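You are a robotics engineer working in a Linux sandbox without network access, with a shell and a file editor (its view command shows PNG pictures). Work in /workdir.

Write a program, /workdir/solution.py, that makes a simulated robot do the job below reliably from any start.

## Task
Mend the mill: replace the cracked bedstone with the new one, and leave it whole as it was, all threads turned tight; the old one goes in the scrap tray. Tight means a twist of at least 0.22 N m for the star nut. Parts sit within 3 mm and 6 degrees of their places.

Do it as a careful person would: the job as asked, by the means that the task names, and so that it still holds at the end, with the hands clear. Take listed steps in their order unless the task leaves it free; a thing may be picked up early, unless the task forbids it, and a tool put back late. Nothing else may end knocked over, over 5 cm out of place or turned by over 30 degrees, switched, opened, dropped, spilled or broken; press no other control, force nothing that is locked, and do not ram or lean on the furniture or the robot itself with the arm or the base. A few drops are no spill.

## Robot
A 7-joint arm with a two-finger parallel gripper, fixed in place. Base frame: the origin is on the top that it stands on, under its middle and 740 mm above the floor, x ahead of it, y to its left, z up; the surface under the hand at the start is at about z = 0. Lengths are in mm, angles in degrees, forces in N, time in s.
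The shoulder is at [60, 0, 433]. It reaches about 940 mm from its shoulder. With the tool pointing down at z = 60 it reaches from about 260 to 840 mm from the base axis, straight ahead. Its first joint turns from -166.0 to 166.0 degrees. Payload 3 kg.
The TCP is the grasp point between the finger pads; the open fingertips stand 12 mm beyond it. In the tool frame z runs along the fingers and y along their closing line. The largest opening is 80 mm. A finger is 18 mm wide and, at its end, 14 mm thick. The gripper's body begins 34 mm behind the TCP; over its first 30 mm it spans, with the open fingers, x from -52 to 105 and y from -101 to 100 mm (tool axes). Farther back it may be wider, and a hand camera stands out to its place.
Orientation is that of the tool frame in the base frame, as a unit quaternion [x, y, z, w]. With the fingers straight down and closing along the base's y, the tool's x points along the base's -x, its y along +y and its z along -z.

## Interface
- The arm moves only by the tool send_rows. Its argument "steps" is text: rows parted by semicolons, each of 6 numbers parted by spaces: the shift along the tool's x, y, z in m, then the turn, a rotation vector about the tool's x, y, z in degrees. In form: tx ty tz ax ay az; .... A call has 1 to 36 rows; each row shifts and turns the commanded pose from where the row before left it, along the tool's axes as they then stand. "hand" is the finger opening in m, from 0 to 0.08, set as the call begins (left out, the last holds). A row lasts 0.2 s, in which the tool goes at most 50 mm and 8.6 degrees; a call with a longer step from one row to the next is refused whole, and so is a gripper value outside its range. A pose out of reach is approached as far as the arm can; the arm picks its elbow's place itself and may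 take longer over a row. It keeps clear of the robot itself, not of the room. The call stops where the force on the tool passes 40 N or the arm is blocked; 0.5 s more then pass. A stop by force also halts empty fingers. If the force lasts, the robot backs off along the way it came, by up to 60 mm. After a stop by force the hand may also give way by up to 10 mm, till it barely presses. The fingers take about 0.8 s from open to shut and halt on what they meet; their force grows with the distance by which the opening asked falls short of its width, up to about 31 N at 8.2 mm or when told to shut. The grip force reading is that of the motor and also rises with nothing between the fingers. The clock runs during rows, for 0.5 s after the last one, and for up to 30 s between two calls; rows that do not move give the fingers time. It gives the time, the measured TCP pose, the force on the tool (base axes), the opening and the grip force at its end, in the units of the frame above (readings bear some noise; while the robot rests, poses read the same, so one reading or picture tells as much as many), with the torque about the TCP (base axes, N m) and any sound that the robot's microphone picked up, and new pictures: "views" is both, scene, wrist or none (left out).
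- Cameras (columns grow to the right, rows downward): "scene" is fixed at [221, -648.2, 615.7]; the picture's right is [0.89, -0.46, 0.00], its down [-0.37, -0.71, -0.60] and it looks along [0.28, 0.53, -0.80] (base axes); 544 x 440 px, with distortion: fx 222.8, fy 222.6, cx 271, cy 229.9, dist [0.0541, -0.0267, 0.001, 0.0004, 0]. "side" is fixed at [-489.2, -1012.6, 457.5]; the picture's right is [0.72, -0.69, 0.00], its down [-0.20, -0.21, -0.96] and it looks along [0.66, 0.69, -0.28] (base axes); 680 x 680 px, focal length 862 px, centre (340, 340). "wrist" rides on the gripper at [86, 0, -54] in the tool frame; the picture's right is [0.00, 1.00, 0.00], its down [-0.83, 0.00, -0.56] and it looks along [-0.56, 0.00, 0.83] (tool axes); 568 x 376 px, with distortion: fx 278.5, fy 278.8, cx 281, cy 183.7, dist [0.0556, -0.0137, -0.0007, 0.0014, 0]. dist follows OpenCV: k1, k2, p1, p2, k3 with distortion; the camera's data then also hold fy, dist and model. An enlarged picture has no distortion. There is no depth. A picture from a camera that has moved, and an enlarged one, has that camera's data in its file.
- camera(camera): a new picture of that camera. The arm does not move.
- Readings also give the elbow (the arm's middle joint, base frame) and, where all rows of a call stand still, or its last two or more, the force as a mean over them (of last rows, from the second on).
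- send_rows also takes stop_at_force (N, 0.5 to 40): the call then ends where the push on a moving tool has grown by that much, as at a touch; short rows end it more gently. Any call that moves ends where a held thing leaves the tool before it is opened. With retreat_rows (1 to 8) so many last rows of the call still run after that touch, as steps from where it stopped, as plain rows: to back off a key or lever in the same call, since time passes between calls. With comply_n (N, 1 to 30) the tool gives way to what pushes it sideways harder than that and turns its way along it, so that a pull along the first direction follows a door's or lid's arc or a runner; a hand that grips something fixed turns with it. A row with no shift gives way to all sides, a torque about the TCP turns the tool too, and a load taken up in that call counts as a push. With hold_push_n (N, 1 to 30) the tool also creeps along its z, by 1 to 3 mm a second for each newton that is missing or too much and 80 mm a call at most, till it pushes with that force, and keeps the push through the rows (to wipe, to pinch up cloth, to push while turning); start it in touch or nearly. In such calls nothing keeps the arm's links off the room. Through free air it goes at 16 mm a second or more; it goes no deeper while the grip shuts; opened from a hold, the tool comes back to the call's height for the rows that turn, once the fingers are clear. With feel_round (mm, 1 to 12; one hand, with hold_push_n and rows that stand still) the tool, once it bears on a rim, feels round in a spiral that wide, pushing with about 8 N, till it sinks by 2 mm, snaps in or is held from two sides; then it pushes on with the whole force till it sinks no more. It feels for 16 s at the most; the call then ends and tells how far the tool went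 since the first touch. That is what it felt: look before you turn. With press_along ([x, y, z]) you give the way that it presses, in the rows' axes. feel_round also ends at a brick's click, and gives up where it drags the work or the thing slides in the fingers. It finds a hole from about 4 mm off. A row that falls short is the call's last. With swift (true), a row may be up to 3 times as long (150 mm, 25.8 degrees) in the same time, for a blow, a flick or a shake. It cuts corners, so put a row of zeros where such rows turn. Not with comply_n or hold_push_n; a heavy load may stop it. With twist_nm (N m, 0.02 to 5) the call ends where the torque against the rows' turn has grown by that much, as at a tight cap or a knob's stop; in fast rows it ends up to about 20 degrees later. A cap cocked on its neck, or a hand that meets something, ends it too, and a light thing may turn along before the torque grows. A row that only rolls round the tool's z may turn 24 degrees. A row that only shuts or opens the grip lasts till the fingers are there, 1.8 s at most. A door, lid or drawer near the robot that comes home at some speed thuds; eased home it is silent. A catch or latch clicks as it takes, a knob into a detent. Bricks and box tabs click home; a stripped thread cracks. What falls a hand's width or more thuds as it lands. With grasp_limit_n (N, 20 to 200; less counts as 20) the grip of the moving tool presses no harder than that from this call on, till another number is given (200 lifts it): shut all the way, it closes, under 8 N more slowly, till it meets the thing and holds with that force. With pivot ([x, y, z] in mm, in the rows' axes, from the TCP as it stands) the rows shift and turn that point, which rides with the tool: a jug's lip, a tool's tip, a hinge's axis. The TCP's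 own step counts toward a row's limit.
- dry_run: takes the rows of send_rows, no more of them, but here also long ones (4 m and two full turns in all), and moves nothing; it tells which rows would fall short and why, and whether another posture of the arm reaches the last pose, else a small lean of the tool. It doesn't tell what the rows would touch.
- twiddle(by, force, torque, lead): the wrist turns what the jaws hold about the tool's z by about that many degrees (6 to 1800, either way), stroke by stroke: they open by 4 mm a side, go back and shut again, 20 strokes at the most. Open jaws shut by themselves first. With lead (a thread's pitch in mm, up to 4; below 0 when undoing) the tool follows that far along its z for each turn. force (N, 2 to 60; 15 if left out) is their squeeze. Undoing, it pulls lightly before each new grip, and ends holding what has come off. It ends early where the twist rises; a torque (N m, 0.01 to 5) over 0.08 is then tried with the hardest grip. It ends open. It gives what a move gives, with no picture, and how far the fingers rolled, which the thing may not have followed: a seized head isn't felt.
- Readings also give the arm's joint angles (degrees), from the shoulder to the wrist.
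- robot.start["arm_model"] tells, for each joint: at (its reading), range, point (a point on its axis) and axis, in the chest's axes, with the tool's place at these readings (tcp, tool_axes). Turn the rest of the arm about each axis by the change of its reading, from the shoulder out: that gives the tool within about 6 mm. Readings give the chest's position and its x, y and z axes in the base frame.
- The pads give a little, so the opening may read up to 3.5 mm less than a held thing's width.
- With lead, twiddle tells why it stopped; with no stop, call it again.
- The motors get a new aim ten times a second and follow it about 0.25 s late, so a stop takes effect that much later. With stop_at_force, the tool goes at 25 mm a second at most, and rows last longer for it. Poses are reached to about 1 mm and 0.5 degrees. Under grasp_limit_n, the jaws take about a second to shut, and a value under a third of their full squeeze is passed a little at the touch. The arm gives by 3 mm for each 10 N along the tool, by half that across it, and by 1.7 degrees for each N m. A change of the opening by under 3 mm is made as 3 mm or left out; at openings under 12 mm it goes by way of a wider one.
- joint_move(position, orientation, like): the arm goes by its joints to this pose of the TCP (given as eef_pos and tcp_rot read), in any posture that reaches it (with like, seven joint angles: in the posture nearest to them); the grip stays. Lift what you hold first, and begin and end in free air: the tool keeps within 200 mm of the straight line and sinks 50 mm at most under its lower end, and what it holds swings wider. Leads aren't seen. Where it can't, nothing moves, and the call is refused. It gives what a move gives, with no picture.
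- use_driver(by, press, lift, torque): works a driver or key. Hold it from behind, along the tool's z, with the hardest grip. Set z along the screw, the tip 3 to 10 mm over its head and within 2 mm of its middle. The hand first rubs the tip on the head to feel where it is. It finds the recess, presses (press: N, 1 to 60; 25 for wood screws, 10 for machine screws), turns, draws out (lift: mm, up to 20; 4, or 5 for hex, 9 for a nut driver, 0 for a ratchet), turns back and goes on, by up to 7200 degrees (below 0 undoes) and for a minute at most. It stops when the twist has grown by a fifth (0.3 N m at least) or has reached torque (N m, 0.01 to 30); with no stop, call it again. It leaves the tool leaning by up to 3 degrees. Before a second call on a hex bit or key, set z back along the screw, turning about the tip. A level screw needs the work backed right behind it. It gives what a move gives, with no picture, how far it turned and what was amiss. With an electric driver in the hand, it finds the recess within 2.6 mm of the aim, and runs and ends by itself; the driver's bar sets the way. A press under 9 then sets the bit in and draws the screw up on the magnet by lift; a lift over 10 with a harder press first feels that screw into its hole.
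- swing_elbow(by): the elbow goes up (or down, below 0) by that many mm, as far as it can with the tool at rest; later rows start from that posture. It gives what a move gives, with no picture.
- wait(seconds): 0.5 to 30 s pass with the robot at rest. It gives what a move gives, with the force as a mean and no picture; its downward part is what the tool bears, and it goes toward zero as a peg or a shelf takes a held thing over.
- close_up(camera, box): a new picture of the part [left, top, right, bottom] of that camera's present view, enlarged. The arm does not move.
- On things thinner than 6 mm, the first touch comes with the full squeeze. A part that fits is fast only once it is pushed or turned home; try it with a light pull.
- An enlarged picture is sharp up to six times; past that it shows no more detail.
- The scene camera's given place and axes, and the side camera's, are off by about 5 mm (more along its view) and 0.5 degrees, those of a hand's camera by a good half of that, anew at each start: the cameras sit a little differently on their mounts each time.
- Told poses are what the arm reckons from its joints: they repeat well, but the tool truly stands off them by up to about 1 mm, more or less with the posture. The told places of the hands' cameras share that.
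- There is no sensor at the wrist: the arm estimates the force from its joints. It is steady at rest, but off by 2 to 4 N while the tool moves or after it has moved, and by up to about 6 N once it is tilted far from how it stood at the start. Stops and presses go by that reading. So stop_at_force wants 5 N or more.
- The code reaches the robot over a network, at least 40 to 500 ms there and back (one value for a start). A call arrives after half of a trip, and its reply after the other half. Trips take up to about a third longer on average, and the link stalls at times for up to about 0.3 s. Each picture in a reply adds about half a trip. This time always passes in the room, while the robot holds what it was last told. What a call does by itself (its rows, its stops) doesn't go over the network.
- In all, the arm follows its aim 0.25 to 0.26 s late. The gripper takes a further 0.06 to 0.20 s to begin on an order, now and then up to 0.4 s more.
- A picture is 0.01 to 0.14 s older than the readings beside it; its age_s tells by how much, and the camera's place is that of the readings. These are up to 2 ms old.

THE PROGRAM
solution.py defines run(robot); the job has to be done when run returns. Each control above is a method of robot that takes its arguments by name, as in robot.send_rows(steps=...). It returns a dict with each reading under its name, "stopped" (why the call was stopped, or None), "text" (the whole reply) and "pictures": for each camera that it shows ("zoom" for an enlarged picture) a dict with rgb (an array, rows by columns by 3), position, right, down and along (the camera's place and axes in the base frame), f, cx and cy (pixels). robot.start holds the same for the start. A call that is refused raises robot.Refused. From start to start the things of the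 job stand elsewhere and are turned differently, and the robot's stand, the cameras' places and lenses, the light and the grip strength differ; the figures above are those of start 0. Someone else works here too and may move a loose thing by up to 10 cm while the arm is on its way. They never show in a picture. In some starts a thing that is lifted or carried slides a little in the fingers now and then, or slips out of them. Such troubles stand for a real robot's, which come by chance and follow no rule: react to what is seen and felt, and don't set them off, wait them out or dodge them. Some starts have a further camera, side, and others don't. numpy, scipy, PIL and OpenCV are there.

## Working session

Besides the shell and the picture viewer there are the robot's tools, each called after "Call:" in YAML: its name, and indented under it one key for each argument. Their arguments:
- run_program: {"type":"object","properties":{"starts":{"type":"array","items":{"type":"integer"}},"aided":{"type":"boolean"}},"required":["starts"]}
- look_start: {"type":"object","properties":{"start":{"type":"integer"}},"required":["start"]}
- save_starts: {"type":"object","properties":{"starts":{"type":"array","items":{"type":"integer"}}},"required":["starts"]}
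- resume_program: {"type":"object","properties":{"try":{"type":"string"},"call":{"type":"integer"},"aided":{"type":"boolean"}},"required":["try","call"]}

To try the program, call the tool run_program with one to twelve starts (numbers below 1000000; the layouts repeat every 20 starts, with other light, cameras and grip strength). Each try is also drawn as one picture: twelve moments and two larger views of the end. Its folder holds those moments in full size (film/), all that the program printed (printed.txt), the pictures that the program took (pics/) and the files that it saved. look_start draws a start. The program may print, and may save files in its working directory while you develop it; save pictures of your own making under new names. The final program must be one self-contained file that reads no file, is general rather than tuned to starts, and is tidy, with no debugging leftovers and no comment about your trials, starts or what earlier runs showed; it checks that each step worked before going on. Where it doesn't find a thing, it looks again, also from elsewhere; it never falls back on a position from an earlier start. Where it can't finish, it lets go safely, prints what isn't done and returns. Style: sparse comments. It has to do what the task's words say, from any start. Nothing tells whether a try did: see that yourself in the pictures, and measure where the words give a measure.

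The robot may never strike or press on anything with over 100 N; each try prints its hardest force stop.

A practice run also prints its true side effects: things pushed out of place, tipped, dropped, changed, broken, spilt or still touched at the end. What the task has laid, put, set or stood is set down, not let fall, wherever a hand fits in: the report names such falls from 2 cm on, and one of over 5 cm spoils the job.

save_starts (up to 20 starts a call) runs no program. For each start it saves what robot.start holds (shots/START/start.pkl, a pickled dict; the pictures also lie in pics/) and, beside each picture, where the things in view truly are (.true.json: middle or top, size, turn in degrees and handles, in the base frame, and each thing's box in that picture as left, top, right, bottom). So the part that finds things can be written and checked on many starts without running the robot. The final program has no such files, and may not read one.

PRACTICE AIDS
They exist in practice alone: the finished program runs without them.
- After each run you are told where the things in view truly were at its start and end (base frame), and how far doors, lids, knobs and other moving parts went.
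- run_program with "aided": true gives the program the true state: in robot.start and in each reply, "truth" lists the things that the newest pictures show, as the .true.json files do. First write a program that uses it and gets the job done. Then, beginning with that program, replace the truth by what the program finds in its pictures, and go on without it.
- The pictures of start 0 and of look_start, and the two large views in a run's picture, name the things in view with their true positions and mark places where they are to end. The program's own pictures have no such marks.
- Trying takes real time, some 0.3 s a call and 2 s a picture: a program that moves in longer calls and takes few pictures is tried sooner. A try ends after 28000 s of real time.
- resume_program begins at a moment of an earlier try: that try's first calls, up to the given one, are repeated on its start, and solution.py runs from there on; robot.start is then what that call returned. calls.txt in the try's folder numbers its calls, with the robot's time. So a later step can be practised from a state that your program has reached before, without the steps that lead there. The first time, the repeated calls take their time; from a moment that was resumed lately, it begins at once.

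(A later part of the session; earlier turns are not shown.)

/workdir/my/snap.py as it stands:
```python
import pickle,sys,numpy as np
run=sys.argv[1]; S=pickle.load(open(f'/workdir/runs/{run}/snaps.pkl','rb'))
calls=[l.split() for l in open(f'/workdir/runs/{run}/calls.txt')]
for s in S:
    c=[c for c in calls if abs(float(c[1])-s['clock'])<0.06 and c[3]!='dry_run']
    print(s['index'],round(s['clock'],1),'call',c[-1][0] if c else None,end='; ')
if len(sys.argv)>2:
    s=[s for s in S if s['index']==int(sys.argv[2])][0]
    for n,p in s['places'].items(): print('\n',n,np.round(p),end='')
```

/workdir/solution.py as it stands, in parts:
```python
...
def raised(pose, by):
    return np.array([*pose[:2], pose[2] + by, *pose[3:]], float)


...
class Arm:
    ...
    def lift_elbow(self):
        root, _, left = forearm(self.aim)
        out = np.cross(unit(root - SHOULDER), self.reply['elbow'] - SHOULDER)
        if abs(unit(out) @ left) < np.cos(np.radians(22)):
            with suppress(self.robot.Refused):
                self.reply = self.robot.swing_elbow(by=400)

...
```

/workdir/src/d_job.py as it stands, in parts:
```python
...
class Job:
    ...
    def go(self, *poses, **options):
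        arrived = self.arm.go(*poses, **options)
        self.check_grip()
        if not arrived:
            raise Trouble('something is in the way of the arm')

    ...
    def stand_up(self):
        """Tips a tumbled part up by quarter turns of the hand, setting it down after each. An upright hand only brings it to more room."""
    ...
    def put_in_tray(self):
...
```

```bash
cd /workdir; sed -n 400,760p src/d_job.py; cat src/z_log.py my/exp1.py my/build.sh
```

```text
            self.go(raised(pose, 30))
        return arm.lower(pose) < 3.5

    def grasp(self, part):
        arm, place = self.arm, self.places[part]
        offset = arm.rotation.inv().apply(place[:3] - arm.position) * [1, 0, 1]
        tilt, twist = place[4], place[3] + place[5] - arm.aim[3]
        if on_side(place) and arm.aim[4] < -20:
            tilt = -tilt
        self.hold = Hold(part, offset, arm.aim[4] - tilt, 0.0 if part is NUT else twist, place[4] > 45)
        arm.jaws(0)
        self.check_grip()
        expected = np.array([*offset[::2], self.hold.lean, self.hold.twist])
        sight = None if self.mounted(place) else self.see_in_hand(3)
        trusted = sight is not None and np.all(np.abs(sight - expected)[:3] < 4)
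        self.first_sight = self.hold, sight if trusted else expected

    def lift_off(self):
        arm = self.arm
        clear = SPINDLE_TOP + 22 + self.hold.part.depth if self.mounted(arm.position) else arm.aim[2] + 60
        if arm.aim[2] < clear - 12:
            arm.move(raised(arm.aim, 12), stop_at_force=20)
            self.check_grip()
            self.go(at_height(arm.aim, clear), step=15)

    def pick(self, part):
        if self.hold:
            return
        if self.mounted(self.places[part]):
            self.locate(part)
        for _ in range(4):
            if self.approach(part):
                self.grasp(part)
                self.lift_off()
                return
            self.go(raised(self.arm.aim, 60))
            self.locate(part)
        raise Trouble(f'the fingers do not get round the {part.name}')

    def release(self):
        part, pose = self.hold.part, self.hold.pose(self.arm)
        self.places[part] = np.array([*pose[:3], pose[3] + pose[5], 0, 0])
        self.hold = None
        self.arm.jaws(part.opening)
        return part

    def set_down(self, pose, floor=0.0):
        """Lowers the held part till it touches and lets go. False, still holding it, if it meets something too early."""
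        arm = self.arm
        self.travel(raised(pose, 90))
        planned = self.hold.pose(arm)
        self.update_hold()
        pose = self.hold.hand(planned - [0, 0, 90, 0, 0, 0], pose[3], planned[4])
        self.go(raised(pose, 85))
        left = arm.lower(pose, beyond=12, force=6)
        self.check_grip()
        if left > 8:
            self.go(raised(pose, 90))
            return False
        part = self.release()
        self.places[part][[2, 4]] = part.rest + floor, part.rest_tilt
        self.go(raised(arm.aim, 40), step=20)
        self.go(raised(arm.aim, 60))
        if not self.confirm(part, self.look()):
            self.find(part)
        return True

    def needed_later(self, part):
        """The hand poses to which a parked part has to leave room."""
        poses = [self.usual_grip(NEW_STONE)]
        if part is not NEW_STONE and not self.mounted(self.places[NEW_STONE]):
            poses += self.grips(NEW_STONE)[:1]
        if part is not RUNNER and self.mounted(self.places[RUNNER]) and self.mounted(self.places[OLD_STONE]):
            poses += islice(self.parking_spots(Hold(RUNNER, np.zeros(3), RUNNER.lean, 0.0)), 1)
        return poses

    def parking_spots(self, hold, next_lean=None):
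        """Hand poses that set a held part on free table: near the mill, far from the edge and not beyond the tray."""
        part, later = hold.part, self.needed_later(hold.part)
        next_lean = part.lean + part.rest_tilt if next_lean is None else next_lean
        spared = [(*self.places[TRAY][:2], 110, 20), *((*pose[:2], 50, 20) for pose in later)]
        discs = np.r_[self.obstacles(but=(part,)), spared]
        spots = lattice(range(-160, 391, 30), range(-340, 51, 30), range(-180, 180, 45))
        origins = placed(self.mill, spots * [1, 1, 0]) + part.rest * UP
        to_edge = np.linalg.norm(origins[:, None, :2] - discs[discs[:, 3] < 0, :2], axis=2).min(1, initial=220)
        ways = np.linspace(self.mill[:2], origins[:, :2], 12)
        over_tray = np.linalg.norm(ways - self.places[TRAY][:2], axis=2).min(0) < 110
        order = np.argsort(np.hypot(spots[:, 0], spots[:, 1]) / 60 + np.abs(wrap(spots[:, 2] + 45)) / 60 - to_edge / 20 + 5 * over_tray)
        for needed, choosy in ((20, True), (6, True), (3, False)):
            for origin, turn, margin in zip(origins[order], spots[order, 2], to_edge[order]):
                if margin < 60 + 3 * needed or not 340 < radius(origin) < (700 if choosy else 760):
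                    continue
                yaw = easy_yaw(origin, self.mill[3] + turn)
                own = np.array(footprint(part, np.r_[origin, yaw + hold.twist, 0]))
                space = (np.linalg.norm(own[:, None, :2] - discs[:, :2], axis=2) - own[:, 2:3] - discs[:, 2]).min()
                if space < needed + 10:
                    continue
                poses = hold.hand(origin, yaw, part.rest_tilt), np.array([*origin, yaw, next_lean])
                if choosy and (any(map(awkward, poses)) or any(room(pose, 80, own) < needed for pose in later)):
                    continue
                if all(room(pose, part.opening, discs) > needed for pose in poses):
                    yield poses[0]

    def stand_up(self):
        """Tips a tumbled part up by quarter turns of the hand, setting it down after each. An upright hand only brings it to more room."""
        arm, part = self.arm, self.hold.part
        lean = arm.aim[4]
        first, last = (LEAN_DOWN, LEAN_UP) if lean < -20 else (LEAN_UP, LEAN_DOWN if lean > 20 else 0)
        pose = self.reachable(self.parking_spots(Hold(part, np.zeros(3), last - part.rest_tilt, 0.0), first))
        self.travel(raised(pose, 70))
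        if lean > 20 and lean - self.hold.lean > 135:
            arm.lower(self.hold.hand(at_height(pose, part.shape.size / 2), pose[3], last - self.hold.lean), beyond=12, force=6)
            self.check_grip()
            edge = self.hold.pose(arm)
            regrip = np.array([*placed(edge, part.side_grip * UP), pose[3], first])
            self.hold = None
            arm.jaws(part.width + 9)
            self.go(raised((arm.aim + regrip) / 2, 3), regrip)
            self.hold = Hold(part, np.zeros(3), first - edge[4], 0.0, True)
            arm.jaws(0)
            self.go(raised(regrip, 30), raised(pose, 30))
        arm.lower(raised(pose, part.side_grip), beyond=part.rest, force=6)
        self.recover()

    def park(self):
        blocked = []
        for _ in range(3):
            pose = self.reachable(p for p in self.parking_spots(self.hold) if all(np.linalg.norm(p[:2] - b) > 90 for b in blocked))
            if self.set_down(pose):
                return
            blocked.append(pose[:2])
        raise Trouble(f'there is no room for the {self.hold.part.name}')

    def in_tray(self):
        tray = self.places[TRAY]
        return np.abs(turned(tray).inv().apply(self.places[OLD_STONE][:3] - tray[:3])[:2]).max() < 34

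    def put_in_tray(self):
        tray, discs = self.places[TRAY], self.obstacles(but=(TRAY,))
        # Tilting the stone keeps the leaning hand above the tray's walls.
        tilt = -12 if self.hold.lean > 30 else 0
        origin = raised(tray, OLD_STONE.rest + TRAY_FLOOR - tilt / 2)
        poses = [self.hold.hand(origin, easy_yaw(tray, tray[3] + turn), tilt) for turn in range(0, 360, 15)]
        poses.sort(key=lambda pose: abs(wrap(pose[3] - tray[3] - 45, 90)) / 5 - min(room(pose, 80, discs), 25) + 12 * awkward(pose))
        if not self.set_down(self.reachable(poses), TRAY_FLOOR):
            self.park()
        if not self.confirm(TRAY, self.look()):
            self.find(TRAY)

    def pass_tip(self, pose):
        """Taps the held part on the spindle's tip, in rings round a pose, till the tip enters its hole."""
        arm, highest = self.arm, 0.0
        for distance, angle in TAPS:
            aim = pose + [*(distance * heading(pose[3] + angle)), 0, 0, 0]
            if highest:
                self.go(raised(arm.aim, 3.5), at_height(aim, arm.aim[2] + 3.5))
            left = arm.lower(aim)
            self.check_grip()
            if left < max(2, highest - 2.5):
                return True
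            highest = max(highest, left)
        return False

    def slide_home(self, pose):
        """Slides the held part down the spindle, feeling for the way where it sticks. True once it is seated."""
        arm, part = self.arm, self.hold.part
        for attempt in range(5):
            left = arm.lower(np.array([*arm.aim[:2], pose[2], *arm.aim[3:]]), beyond=10, force=10)
            self.check_grip()
            if left < 2.8 or part is NUT:
                return True
            if attempt % 2 and left < 14 and part.symmetry > 60:
                arm.press(*(arm.aim + [0, 0, 0, turn, 0] for turn in (5, -5, 0)))
            elif attempt < 4:
                arm.press(feel_round=4)
            self.check_grip()
        return False

    def put_on(self):
        arm, part, yaw = self.arm, self.hold.part, self.mill[3]
        usual = self.usual_grip(part)[3]
        seat, rise = self.at(0, 0, part.seat), SPINDLE_TOP + part.depth - part.seat
        turns = np.arange(0, 360, 180 if self.hold.tumbled else part.symmetry or 45)
        turns = sorted(turns, key=lambda turn: abs(wrap(yaw + turn - self.hold.twist - usual)) + 60 * (turn != 0 and not 0 < part.symmetry < 180))
        poses = [self.hold.hand(seat, easy_yaw(seat, yaw + turn - self.hold.twist)) for turn in turns]
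        discs = self.obstacles(but=(part,), mill=False)
        pose = self.reachable(sorted(poses, key=lambda pose: (room(pose, part.opening, discs) < 0, awkward(pose))))
        yaw = pose[3] + self.hold.twist
        self.travel(raised(pose, rise + 25))
        for _ in range(3):
            self.update_hold()
            pose = self.hold.hand(seat, yaw - self.hold.twist)
            self.go(raised(pose, rise + 8), within=1.2)
            # Fingers low on the crank's sleeve stop at the hopper's rim, and must back out from under its arm.
            short = 30 * self.hold.tumbled
            if self.pass_tip(raised(pose, rise - 4.5)) and self.slide_home(raised(pose, short)):
                self.release()
                self.places[part][:3] = seat
                if short:
                    self.go(arm.aim - [*(40 * arm.rotation.apply(UP)), 0, 0], step=4)
                return
            self.lift_off()
        raise Trouble(f'the {part.name} does not go onto the spindle')

    def recover(self):
        """Opens the hand and looks where the part has got to."""
        part, pose = self.hold.part, self.hold.pose(self.arm)
        self.release()
        self.places[part][2] = part.seat if self.mounted(pose) else part.rest
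        self.go(at_height(self.arm.aim, max(self.arm.aim[2], HOVER if self.mounted(pose) else 130)), step=20)
        self.locate(part)

    def persist(self, step, *arguments):
        """Repeats a step, recovering from slips and poses out of reach, until it tells that it has worked."""
        for _ in range(9):
            try:
                if step(*arguments):
                    return
            except Slipped:
                self.recover()
            except OutOfReach:
                self.shunned += [] if self.chosen is None else [self.chosen]
                self.arm.unwind()
        raise Trouble('a step fails again and again')

    # The nut is turned in strokes: open, roll back, shut, roll.
    def stroke(self, yaw, height, way, **options):
        arm = self.arm
        arm.jaws(50)
        self.go([*self.at(0, 0, height), arm.aim[3], 0], [*self.at(0, 0, height), yaw, 0])
        arm.jaws(0)
        if abs(arm.gap - NUT.width) > 6:
            raise Trouble('the fingers miss the star nut')
        return arm.move([*self.at(0, 0, height + way * PITCH * STROKE / 360), yaw + way * STROKE, 0], **options)

    def reach_nut(self, turn):
        """Brings the open fingers round the seated nut, square to its lobes. Gives the nut's height."""
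        nut = self.see_on_spindle(NUT)
        if nut is None:
            raise Trouble('the star nut is not on the spindle')
        yaw = easy_yaw(self.mill, nut[3], 60) + turn
        self.travel([*self.at(0, 0, 200), yaw, 0], hand=0.06, within=1.2)
        if self.arm.lower([*self.at(0, 0, NUT_HOME), yaw, 0]) > 3.5:
            raise Trouble('the fingers do not get round the star nut')
        return nut[2]

    def unscrew(self):
        arm = self.arm
        self.nut_home = self.reach_nut(-STROKE / 2)
        yaw = arm.aim[3]
        for count in range(18):
            height = min(NUT_HOME + count * PITCH * STROKE / 360, NUT.seat)
            self.stroke(yaw, height, 1)
            if height >= NUT.seat:
                self.places[NUT] = np.array([*arm.position, arm.aim[3], 0, 0])
                self.grasp(NUT)
                free = arm.move(raised(arm.aim, 10), step=2.5, stop_at_force=8)
                self.check_grip()
                if free:
                    self.lift_off()
                    return
                self.hold = None
        raise Trouble('the star nut does not come off')

    def screw_on(self):
        arm = self.arm
        yaw = easy_yaw(self.mill, arm.aim[3], 60) + STROKE / 2
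        for count in range(7):
            if not self.stroke(yaw, NUT.seat - count * PITCH * STROKE / 360, -1, twist_nm=0.6):
                break
        for _ in range(4):
            if 'torque asked for' in arm.twiddle(by=720, force=20, lead=PITCH, torque=SNUG):
                break
        arm.jaws(50)
        self.go([*arm.aim[:3], easy_yaw(self.mill, self.mill[3]), 0])
        return True

    def twist_at(self, yaw):
        self.arm.move([*self.arm.aim[:3], yaw, 0], pause=2)
        return self.arm.reply['wrist_torque'][2]

    def tighten(self):
        """Turns the nut by single degrees until the mean twist is well over that of the free wrist."""
        arm = self.arm
        if abs(self.reach_nut(8) - self.nut_home) > 1.5:
            raise Trouble('the star nut does not go home')
        yaw = arm.aim[3] - 8
        twists = [np.mean([self.twist_at(yaw + turn) for turn in (4, 2, 1, 0)])] * 6
        arm.jaws(0)
        while np.mean(twists[-6:]) - twists[0] < TIGHT and len(twists) < 50:
            twists.append(self.twist_at(arm.aim[3] - 1))
        arm.jaws(50)
        self.go(at_height(arm.aim, HOVER))
        return np.mean(twists[-6:]) - twists[0] >= TIGHT

    # The steps of the job; each tells whether it has worked.
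    def take_off(self, part):
        if self.mounted(self.places[part]):
            if part is NUT and not self.hold and self.places[NUT][2] < NUT.seat - 4:
                self.unscrew()
            else:
                self.pick(part)
            self.park()
        return not self.mounted(self.places[part])

    def scrap(self):
        if not self.in_tray():
            self.pick(OLD_STONE)
            self.stand_up() if self.hold.tumbled else self.put_in_tray()
        return self.in_tray()

    def refit(self, part):
        self.pick(part)
        tumbled = self.hold.tumbled
        if tumbled and (part is not CRANK or abs(self.arm.aim[4]) < 20):
            self.stand_up()
            return False
        if part.lean and self.hold.lean < part.lean - 20:
            self.park()
            return False
        self.put_on()
        self.go(at_height(self.arm.aim, HOVER), step=25)
        self.locate(part)
        place = self.places[part]
        askew = wrap(place[3] - self.mill[3], part.symmetry) if part.symmetry > 60 else 0
        return self.mounted(place) and place[2] == part.seat and abs(askew) < 3.5 and not tumbled

    def steps(self):
        return [('looking the mill over', self.survey),
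                *((f'taking off the {part.name}', self.take_off, part) for part in STACK),
                ('scrapping the cracked bedstone', self.scrap),
                *((f'fitting the {part.name}', self.refit, part) for part in (NEW_STONE, *STACK[::-1])),
                ('screwing the star nut down', self.screw_on),
                ('tightening the star nut', self.tighten)]

    def let_go(self):
        arm = self.arm
        with suppress(Trouble, self.robot.Refused):
            if self.hold:
                self.lift_off()
                self.park()
        with suppress(Trouble, self.robot.Refused):
            if self.hold and arm.gap > 10:
                arm.lower(at_height(arm.aim, 15))
            self.hold = None
            arm.jaws(arm.gap + 20)
            arm.move(at_height(arm.aim, max(arm.aim[2], HOVER + 50)), stop_at_force=20)


def run(robot):
    job = Job(robot)
    steps = job.steps()
    for index, (_, *step) in enumerate(steps):
        try:
            job.persist(*step)
        except (Trouble, robot.Refused) as trouble:
            job.let_go()
            print(f'Stopped: {trouble}. Not done: {", ".join(name for name, *_ in steps[index:])}.')
            return
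    job.arm.move(raised(job.arm.aim, 80))
    print('The mill is mended.')


import pickle, builtins, traceback, sys
TRACE = open('trace.txt', 'w', buffering=1)
ITEMS = []; DEPTH = [0]; TRUTH = {}
def say(*a): builtins.print('  ' * DEPTH[0] + ' '.join(map(str, a)), file=TRACE)
def short(v):
    if isinstance(v, Thing): return v.name
    if isinstance(v, Hold): return f'Hold({short(v.offset)},{v.lean:.1f},{v.twist:.1f})'
    if isinstance(v, Shape): return [k for k, s in SHAPES.items() if s is v][0]
    if isinstance(v, np.ndarray): return str(np.round(v, 1).tolist()).replace(' ', '') if v.size < 8 else '..'
    if isinstance(v, (tuple, list)): return '(' + ','.join(short(x) for x in v[:7]) + ')'
    if isinstance(v, (float, np.floating)): return f'{v:.2f}'
    return str(v)[:30] if isinstance(v, (str, int, bool, np.bool_, type(None))) else '.'
def traced(cls, name):
    f = getattr(cls, name)
    def g(self, *a, **k):
        say('>', name, *map(short, a)); DEPTH[0] += 1
        try: r = f(self, *a, **k)
        except Exception as e: DEPTH[0] -= 1; say('<!', name, repr(e)); raise
        DEPTH[0] -= 1
        extra = short(self.hold) if name in ('grasp', 'update_hold') else short(self.places.get(a[0])) if name in ('confirm', 'find', 'locate') else short(self.mill) + short(self.mount) if name in ('survey', 'find_mill') else ''
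        say('<', name, short(r), extra)
        return r
    setattr(cls, name, g)
for n in 'find_mill survey find confirm see_on_spindle locate see_in_hand update_hold reachable approach grasp lift_off pick set_down park scrap put_in_tray pass_tip slide_home put_on stand_up recover unscrew screw_on tighten twist_at take_off refit let_go'.split():
    traced(Job, n)
_move, _twiddle, _look, _fit, _search, _elbow, _run = Arm.move, Arm.twiddle, Job.look, fit, search, Arm.lift_elbow, run
def swing(arm):
    root, _, left = forearm(arm.aim)
    return round(float(np.degrees(np.arccos(min(1, abs(unit(np.cross(unit(root - SHOULDER), arm.reply['elbow'] - SHOULDER)) @ left))))))
def note(arm, what):
    r = arm.reply; snd = [l for l in r['text'].split('\n') if 'heard' in l]
    say(f"{r['clock']:.0f}s {what}", short(arm.aim), 'e', short(arm.position - arm.aim[:3]), 'F', short(np.array(r['wrist_force'])), 'Tz', r['wrist_torque'][2], 'gap', r['finger_gap'], 'sw', swing(arm), (r['stopped'] or '')[:60], *snd)
def move(self, *p, **k):
    r = _move(self, *p, **k); note(self, ','.join(k) or 'move'); return r
def twiddle(self, **k):
    r = _twiddle(self, **k); note(self, 'twiddle ' + str(self.reply.get('fingers rolled'))); return r
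def look(self):
    try: return _look(self)
    finally:
        r = self.arm.reply
        if 'wrist' in r.get('pictures', {}):
            p = dict(r['pictures']['wrist']); p['rgb'] = cv2.imencode('.png', np.asarray(p['rgb']))[1]
            TRUTH.clear(); TRUTH.update({t['name']: t for t in r.get('truth') or []})
            ITEMS.append(dict(tag=sys._getframe(1).f_code.co_name, cam='wrist', pic=p, eef=r['eef_pos'], rot=r['tcp_rot'], gap=r['finger_gap'], clock=r['clock'], truth=r.get('truth'), mount=self.mount.copy(), fits=[]))
            say('PIC', len(ITEMS) - 1)
_closely = Job.look_closely
class Spy:
    def __init__(self, robot): self.robot = robot
    def __getattr__(self, n): return getattr(self.robot, n)
    def close_up(self, **k):
        self.last = self.robot.close_up(**k); return self.last
def closely(self, *a):
    robot = self.robot; self.robot = spy = Spy(robot)
    try: return _closely(self, *a)
    finally:
        self.robot = robot; p = dict(spy.last['pictures']['zoom']); p['rgb'] = cv2.imencode('.png', np.asarray(p['rgb']))[1]
        ITEMS.append({**ITEMS[-1], 'tag': 'zoom', 'pic': p, 'fits': []}); say('PIC', len(ITEMS) - 1, 'zoom')
Job.look_closely = closely
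TN = dict(nut=('star nut', 5), collar=('brass collar', 10.5), crank=('mill crank', 0), hopper=('mill hopper', 44), runner=('runner stone', 11), stone=('new bedstone', 11), old=('cracked bedstone', 11), tray=('scrap tray', 0), mill=('mill hopper', 0))
def tell(what, shape, r):
    k = short(shape); t = TRUTH.get(TN[k][0]); err = ''
    if t:
        c = placed(r[0], [37, 0, -16] if k == 'crank' else [0, 0, -TN[k][1]])
        err = f"ERR {short(c - np.array(t.get('centre') or t['top']))} yaw {wrap(r[0][3] + r[0][5] - t['yaw'], 60 if k == 'nut' else 90):.1f} true tilt {t.get('tilt')}"
    say(what, k, short(r[0]), f'support {r[1]:.2f}', err)
    ITEMS and ITEMS[-1]['fits'].append((k, r[0].copy(), r[1]))
QUIET = [0]
def fit(view, shape, *a):
    r = _fit(view, shape, *a)
    QUIET[0] or tell('FIT', shape, r); return r
def search(view, shape, *a):
    QUIET[0] = 1; r = _search(view, shape, *a); QUIET[0] = 0
    tell('SEARCH', shape, r); return r
Arm.move, Arm.twiddle, Job.look = move, twiddle, look
THINGS = {t.name: t for t in (*STACK, OLD_STONE, NEW_STONE, TRAY)}
SNAPS = []; _persist = Job.persist
def persist(self, step, *a):
    index = [s[1:] for s in self.steps()].index((step, *a))
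    SNAPS.append(dict(index=index, clock=self.arm.reply['clock'], mount=self.mount.copy(), mill=self.mill, clutter=list(self.clutter), nut_home=self.nut_home,
                      places={t.name: p.copy() for t, p in self.places.items()}, aim=self.arm.aim.copy(), owed=self.arm.owed))
    pickle.dump(SNAPS, open('snaps.pkl', 'wb'))
    return _persist(self, step, *a)
Job.persist = persist
def restore(robot, run, index):
    s = [s for s in pickle.load(open(f'/workdir/runs/{run}/snaps.pkl', 'rb')) if s['index'] == index][0]
    job = Job(robot); job.mount[:] = s['mount']; job.mill = s['mill']; job.clutter = s['clutter']; job.nut_home = s['nut_home']
    job.places = {THINGS[n]: p for n, p in s['places'].items()}
    job.arm.aim, job.arm.owed = s['aim'], s['owed']
    return job
def run(robot):
    try: _run(robot)
    except Exception: traceback.print_exc(file=TRACE); raise
    finally: pickle.dump(ITEMS, open('log.pkl', 'wb'))

def flip(job, part):
    h, t, _ = part.tumbled[0]
    job.places[part][[2, 4]] = h, t
    job.confirm = lambda *a: True
    job.pick(part); del job.confirm
    job.stand_up()
def run(robot):
    job = restore(robot, '023_start139', 7); arm = job.arm
    job.clutter = pickle.load(open('/workdir/my/clutter19.pkl', 'rb'))
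    try:
        for part in (NEW_STONE, RUNNER, HOPPER, CRANK, COLLAR, NUT):
            if part is HOPPER:
                job.pick(part); job.travel([470, -60, 150, 80, 0]); job.go([470, -60, 150, 80, -55]); arm.lower([470, -60, 60, 80, -55]); job.recover()
            elif part is CRANK:
                job.pick(part); job.travel([560, -60, 100, -45, 0]); arm.lower([560, -60, 55, -45, 0]); arm.move(raised(arm.aim, 12))
                job.robot.send_rows(steps='0 0 0 8 0 0; 0 0 0 8 0 0; 0 0 0 8 0 0; 0 0 0 8 0 0'); job.robot.send_rows(steps='0 0 0 0 0 0; 0 0 0 0 0 0', hand=0.08)
                arm.reply = job.robot.send_rows(steps='0 0 -0.04 0 0 0; 0 0 -0.04 0 0 0'); arm.resync(); job.recover()
            elif part is not COLLAR: flip(job, part)
            print(part.name, job.places[part].round(1), TRUTH.get(part.name))
            job.persist(job.refit, part)
    except Exception: traceback.print_exc(file=TRACE); raise
    finally:
        pickle.dump(ITEMS, open('log.pkl', 'wb'))
#!/bin/sh
cd /workdir
if [ "$1" = dev ]; then cat src/a_arm.py src/b_shapes.py src/c_view.py src/d_job.py src/z_log.py > solution.py
else cat src/a_arm.py src/b_shapes.py src/c_view.py src/d_job.py > solution.py; fi
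python -m py_compile solution.py && wc -l solution.py; python -m pyflakes solution.py 2>/dev/null | head
```

```bash
cd /workdir; ls runs/030_start139 runs/030_start139/film; tail -5 runs/030_start139/calls.txt | cut -c1-600; cat runs/030_start139/printed.txt | tail -5 | cut -c1-300; python my/snap.py 023_start139 7
```

```text
runs/030_start139:
calls.txt
film
film.png
log.pkl
pics
printed.txt
solution.py
trace.txt

runs/030_start139/film:
00_349s.png
01_349s.png
02_368s.png
03_368s.png
04_368s.png
05_368s.png
06_388s.png
07_388s.png
08_388s.png
09_388s.png
10_395s.png
11_395s.png
208 385.0 s send_rows
209 387.9 s send_rows
210 390.1 s send_rows
211 391.6 s send_rows
212 394.9 s send_rows
    self.go(raised((arm.aim + regrip) / 2, 3), regrip)
    ~~~~~~~^^^^^^^^^^^^^^^^^^^^^^^^^^^^^^^^^^^^^^^^^^^
  File "solution.py", line 681, in go
    raise Trouble('something is in the way of the arm')
<run_path>.Trouble: something is in the way of the arm
0 0.0 call None; 1 26.8 call 20; 2 168.8 call 81; 3 200.9 call 102; 4 235.8 call 123; 5 270.3 call 144; 6 303.7 call 165; 7 350.2 call 191; 8 401.1 call 218; 9 442.9 call 244; 10 483.5 call 269; 11 523.9 call 294; 12 560.9 call 319; 13 600.7 call 347; 14 720.1 call 378; 
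 star nut [532. -31.  15. -44.   0.   0.]
 collar [621. -29.  14. -45.   0.   0.]
 crank [712. -29.  54. -45.  35.   0.]
 hopper [ 591. -120.   86.  -45.    0.    0.]
 runner stone [412.  -1.  20.  45.   0.   0.]
 cracked bedstone [757. 140.  24. 315.   0.   0.]
 scrap tray [762. 138.   0.  -0.   0.   0.]
 new bedstone [585. 114.  20.  -0.   0.   0.]
```

View /workdir/runs/030_start139/film/11_395s.png

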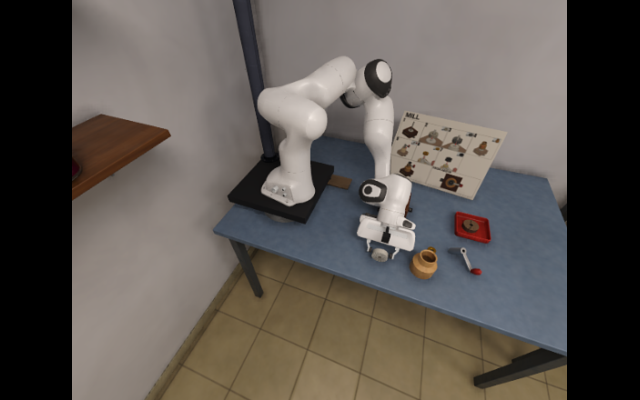

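```bash
cd /workdir; python - <<'E'
s=open('src/d_job.py').read()
s=s.replace("""            self.go(raised((arm.aim + regrip) / 2, 3), regrip)
""","""            for stage, rise in zip(np.linspace(arm.aim, regrip, 5)[1:], (2, 3, 2, 0)):
                self.go(raised(stage, rise))
                arm.lift_elbow()
""")
s=s.replace("""            self.go(raised(regrip, 30), raised(pose, 30))
""","""            self.go(raised(regrip, 30))
            for stage in np.linspace(arm.aim, raised(pose, 30), 4)[1:]:
                self.go(stage)
                arm.lift_elbow()
""")
s=s.replace("""            self.stand_up() if self.hold.tumbled else self.put_in_tray()
""","""            if self.hold.tumbled:
                self.stand_up()
            else:
                self.put_in_tray()
""")
open('src/d_job.py','w').write(s)
E
my/build.sh dev; cat my/exp1.py >> solution.py
```

```text
1367 solution.py
```

Call:
resume_program:
  try: "023_start139"
  call: 191
  aided: true

```text
start 139: the program crashed; ended at 597 s after 128 calls; force stops 0; side effects: none; picture: runs/031_start139/film.png
truly, at the start (base frame, mm): new bedstone middle [584.0, 113.0, 9.0], turned -90.0 degrees; runner stone middle [450.0, 158.0, 81.0], turned 0.0 degrees; mill hopper middle [450.0, 158.0, 92.0], turned 0.0 degrees; mill crank middle [487.0, 158.0, 132.0], turned 0.0 degrees; brass collar middle [450.0, 158.0, 150.0], turned 0.0 degrees; star nut middle [450.0, 158.0, 164.0], turned 0.0 degrees; scrap tray top [760.0, 138.0, 4.0], turned 0.0 degrees
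truly, at the end (base frame, mm): new bedstone middle [450.0, 158.0, 64.0], turned -90.0 degrees; runner stone middle [410.0, -76.0, 28.0], turned 0.0 degrees; mill hopper middle [591.0, -121.0, 42.0], turned -45.0 degrees; mill crank middle [726.0, -45.0, 20.0], turned -45.0 degrees; brass collar middle [621.0, -30.0, 4.0], turned -43.0 degrees; star nut middle [531.0, -31.0, 10.0], turned 16.0 degrees; cracked bedstone middle [756.0, 141.0, 13.0], turned -45.0 degrees; scrap tray top [760.0, 138.0, 4.0], turned 0.0 degrees; peg board middle [160.0, 228.0, 27.0], turned 0.0 degrees; scrap tray middle [760.0, 138.0, 13.0], turned 0.0 degrees
new bedstone [ 440.7 -122.5   -2.7   69.9  180.     0. ] {'name': 'new bedstone', 'centre': [440.0, -123.0, 9.0], 'size': [55.0, 55.0, 18.0], 'yaw': -20.0, 'tilt': 180, 'foot_top_z': [0.0, 18.0]}
Traceback (most recent call last):
  File "solution.py", line 1386, in run
    elif part is not COLLAR: flip(job, part)
                             ~~~~^^^^^^^^^^^
  File "solution.py", line 1374, in flip
    job.stand_up()
    ~~~~~~~~~~~~^^
  File "solution.py", line 1291, in g
    try: r = f(self, *a, **k)
             ~^^^^^^^^^^^^^^^
  File "solution.py", line 1022, in stand_up
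    self.go(raised(stage, rise))
    ~~~~~~~^^^^^^^^^^^^^^^^^^^^^
  File "solution.py", line 678, in go
    arrived = self.arm.go(*poses, **options)
  File "solution.py", line 196, in go
    raise OutOfReach('the arm does not reach where it has to go')
<run_path>.OutOfReach: the arm does not reach where it has to go
```

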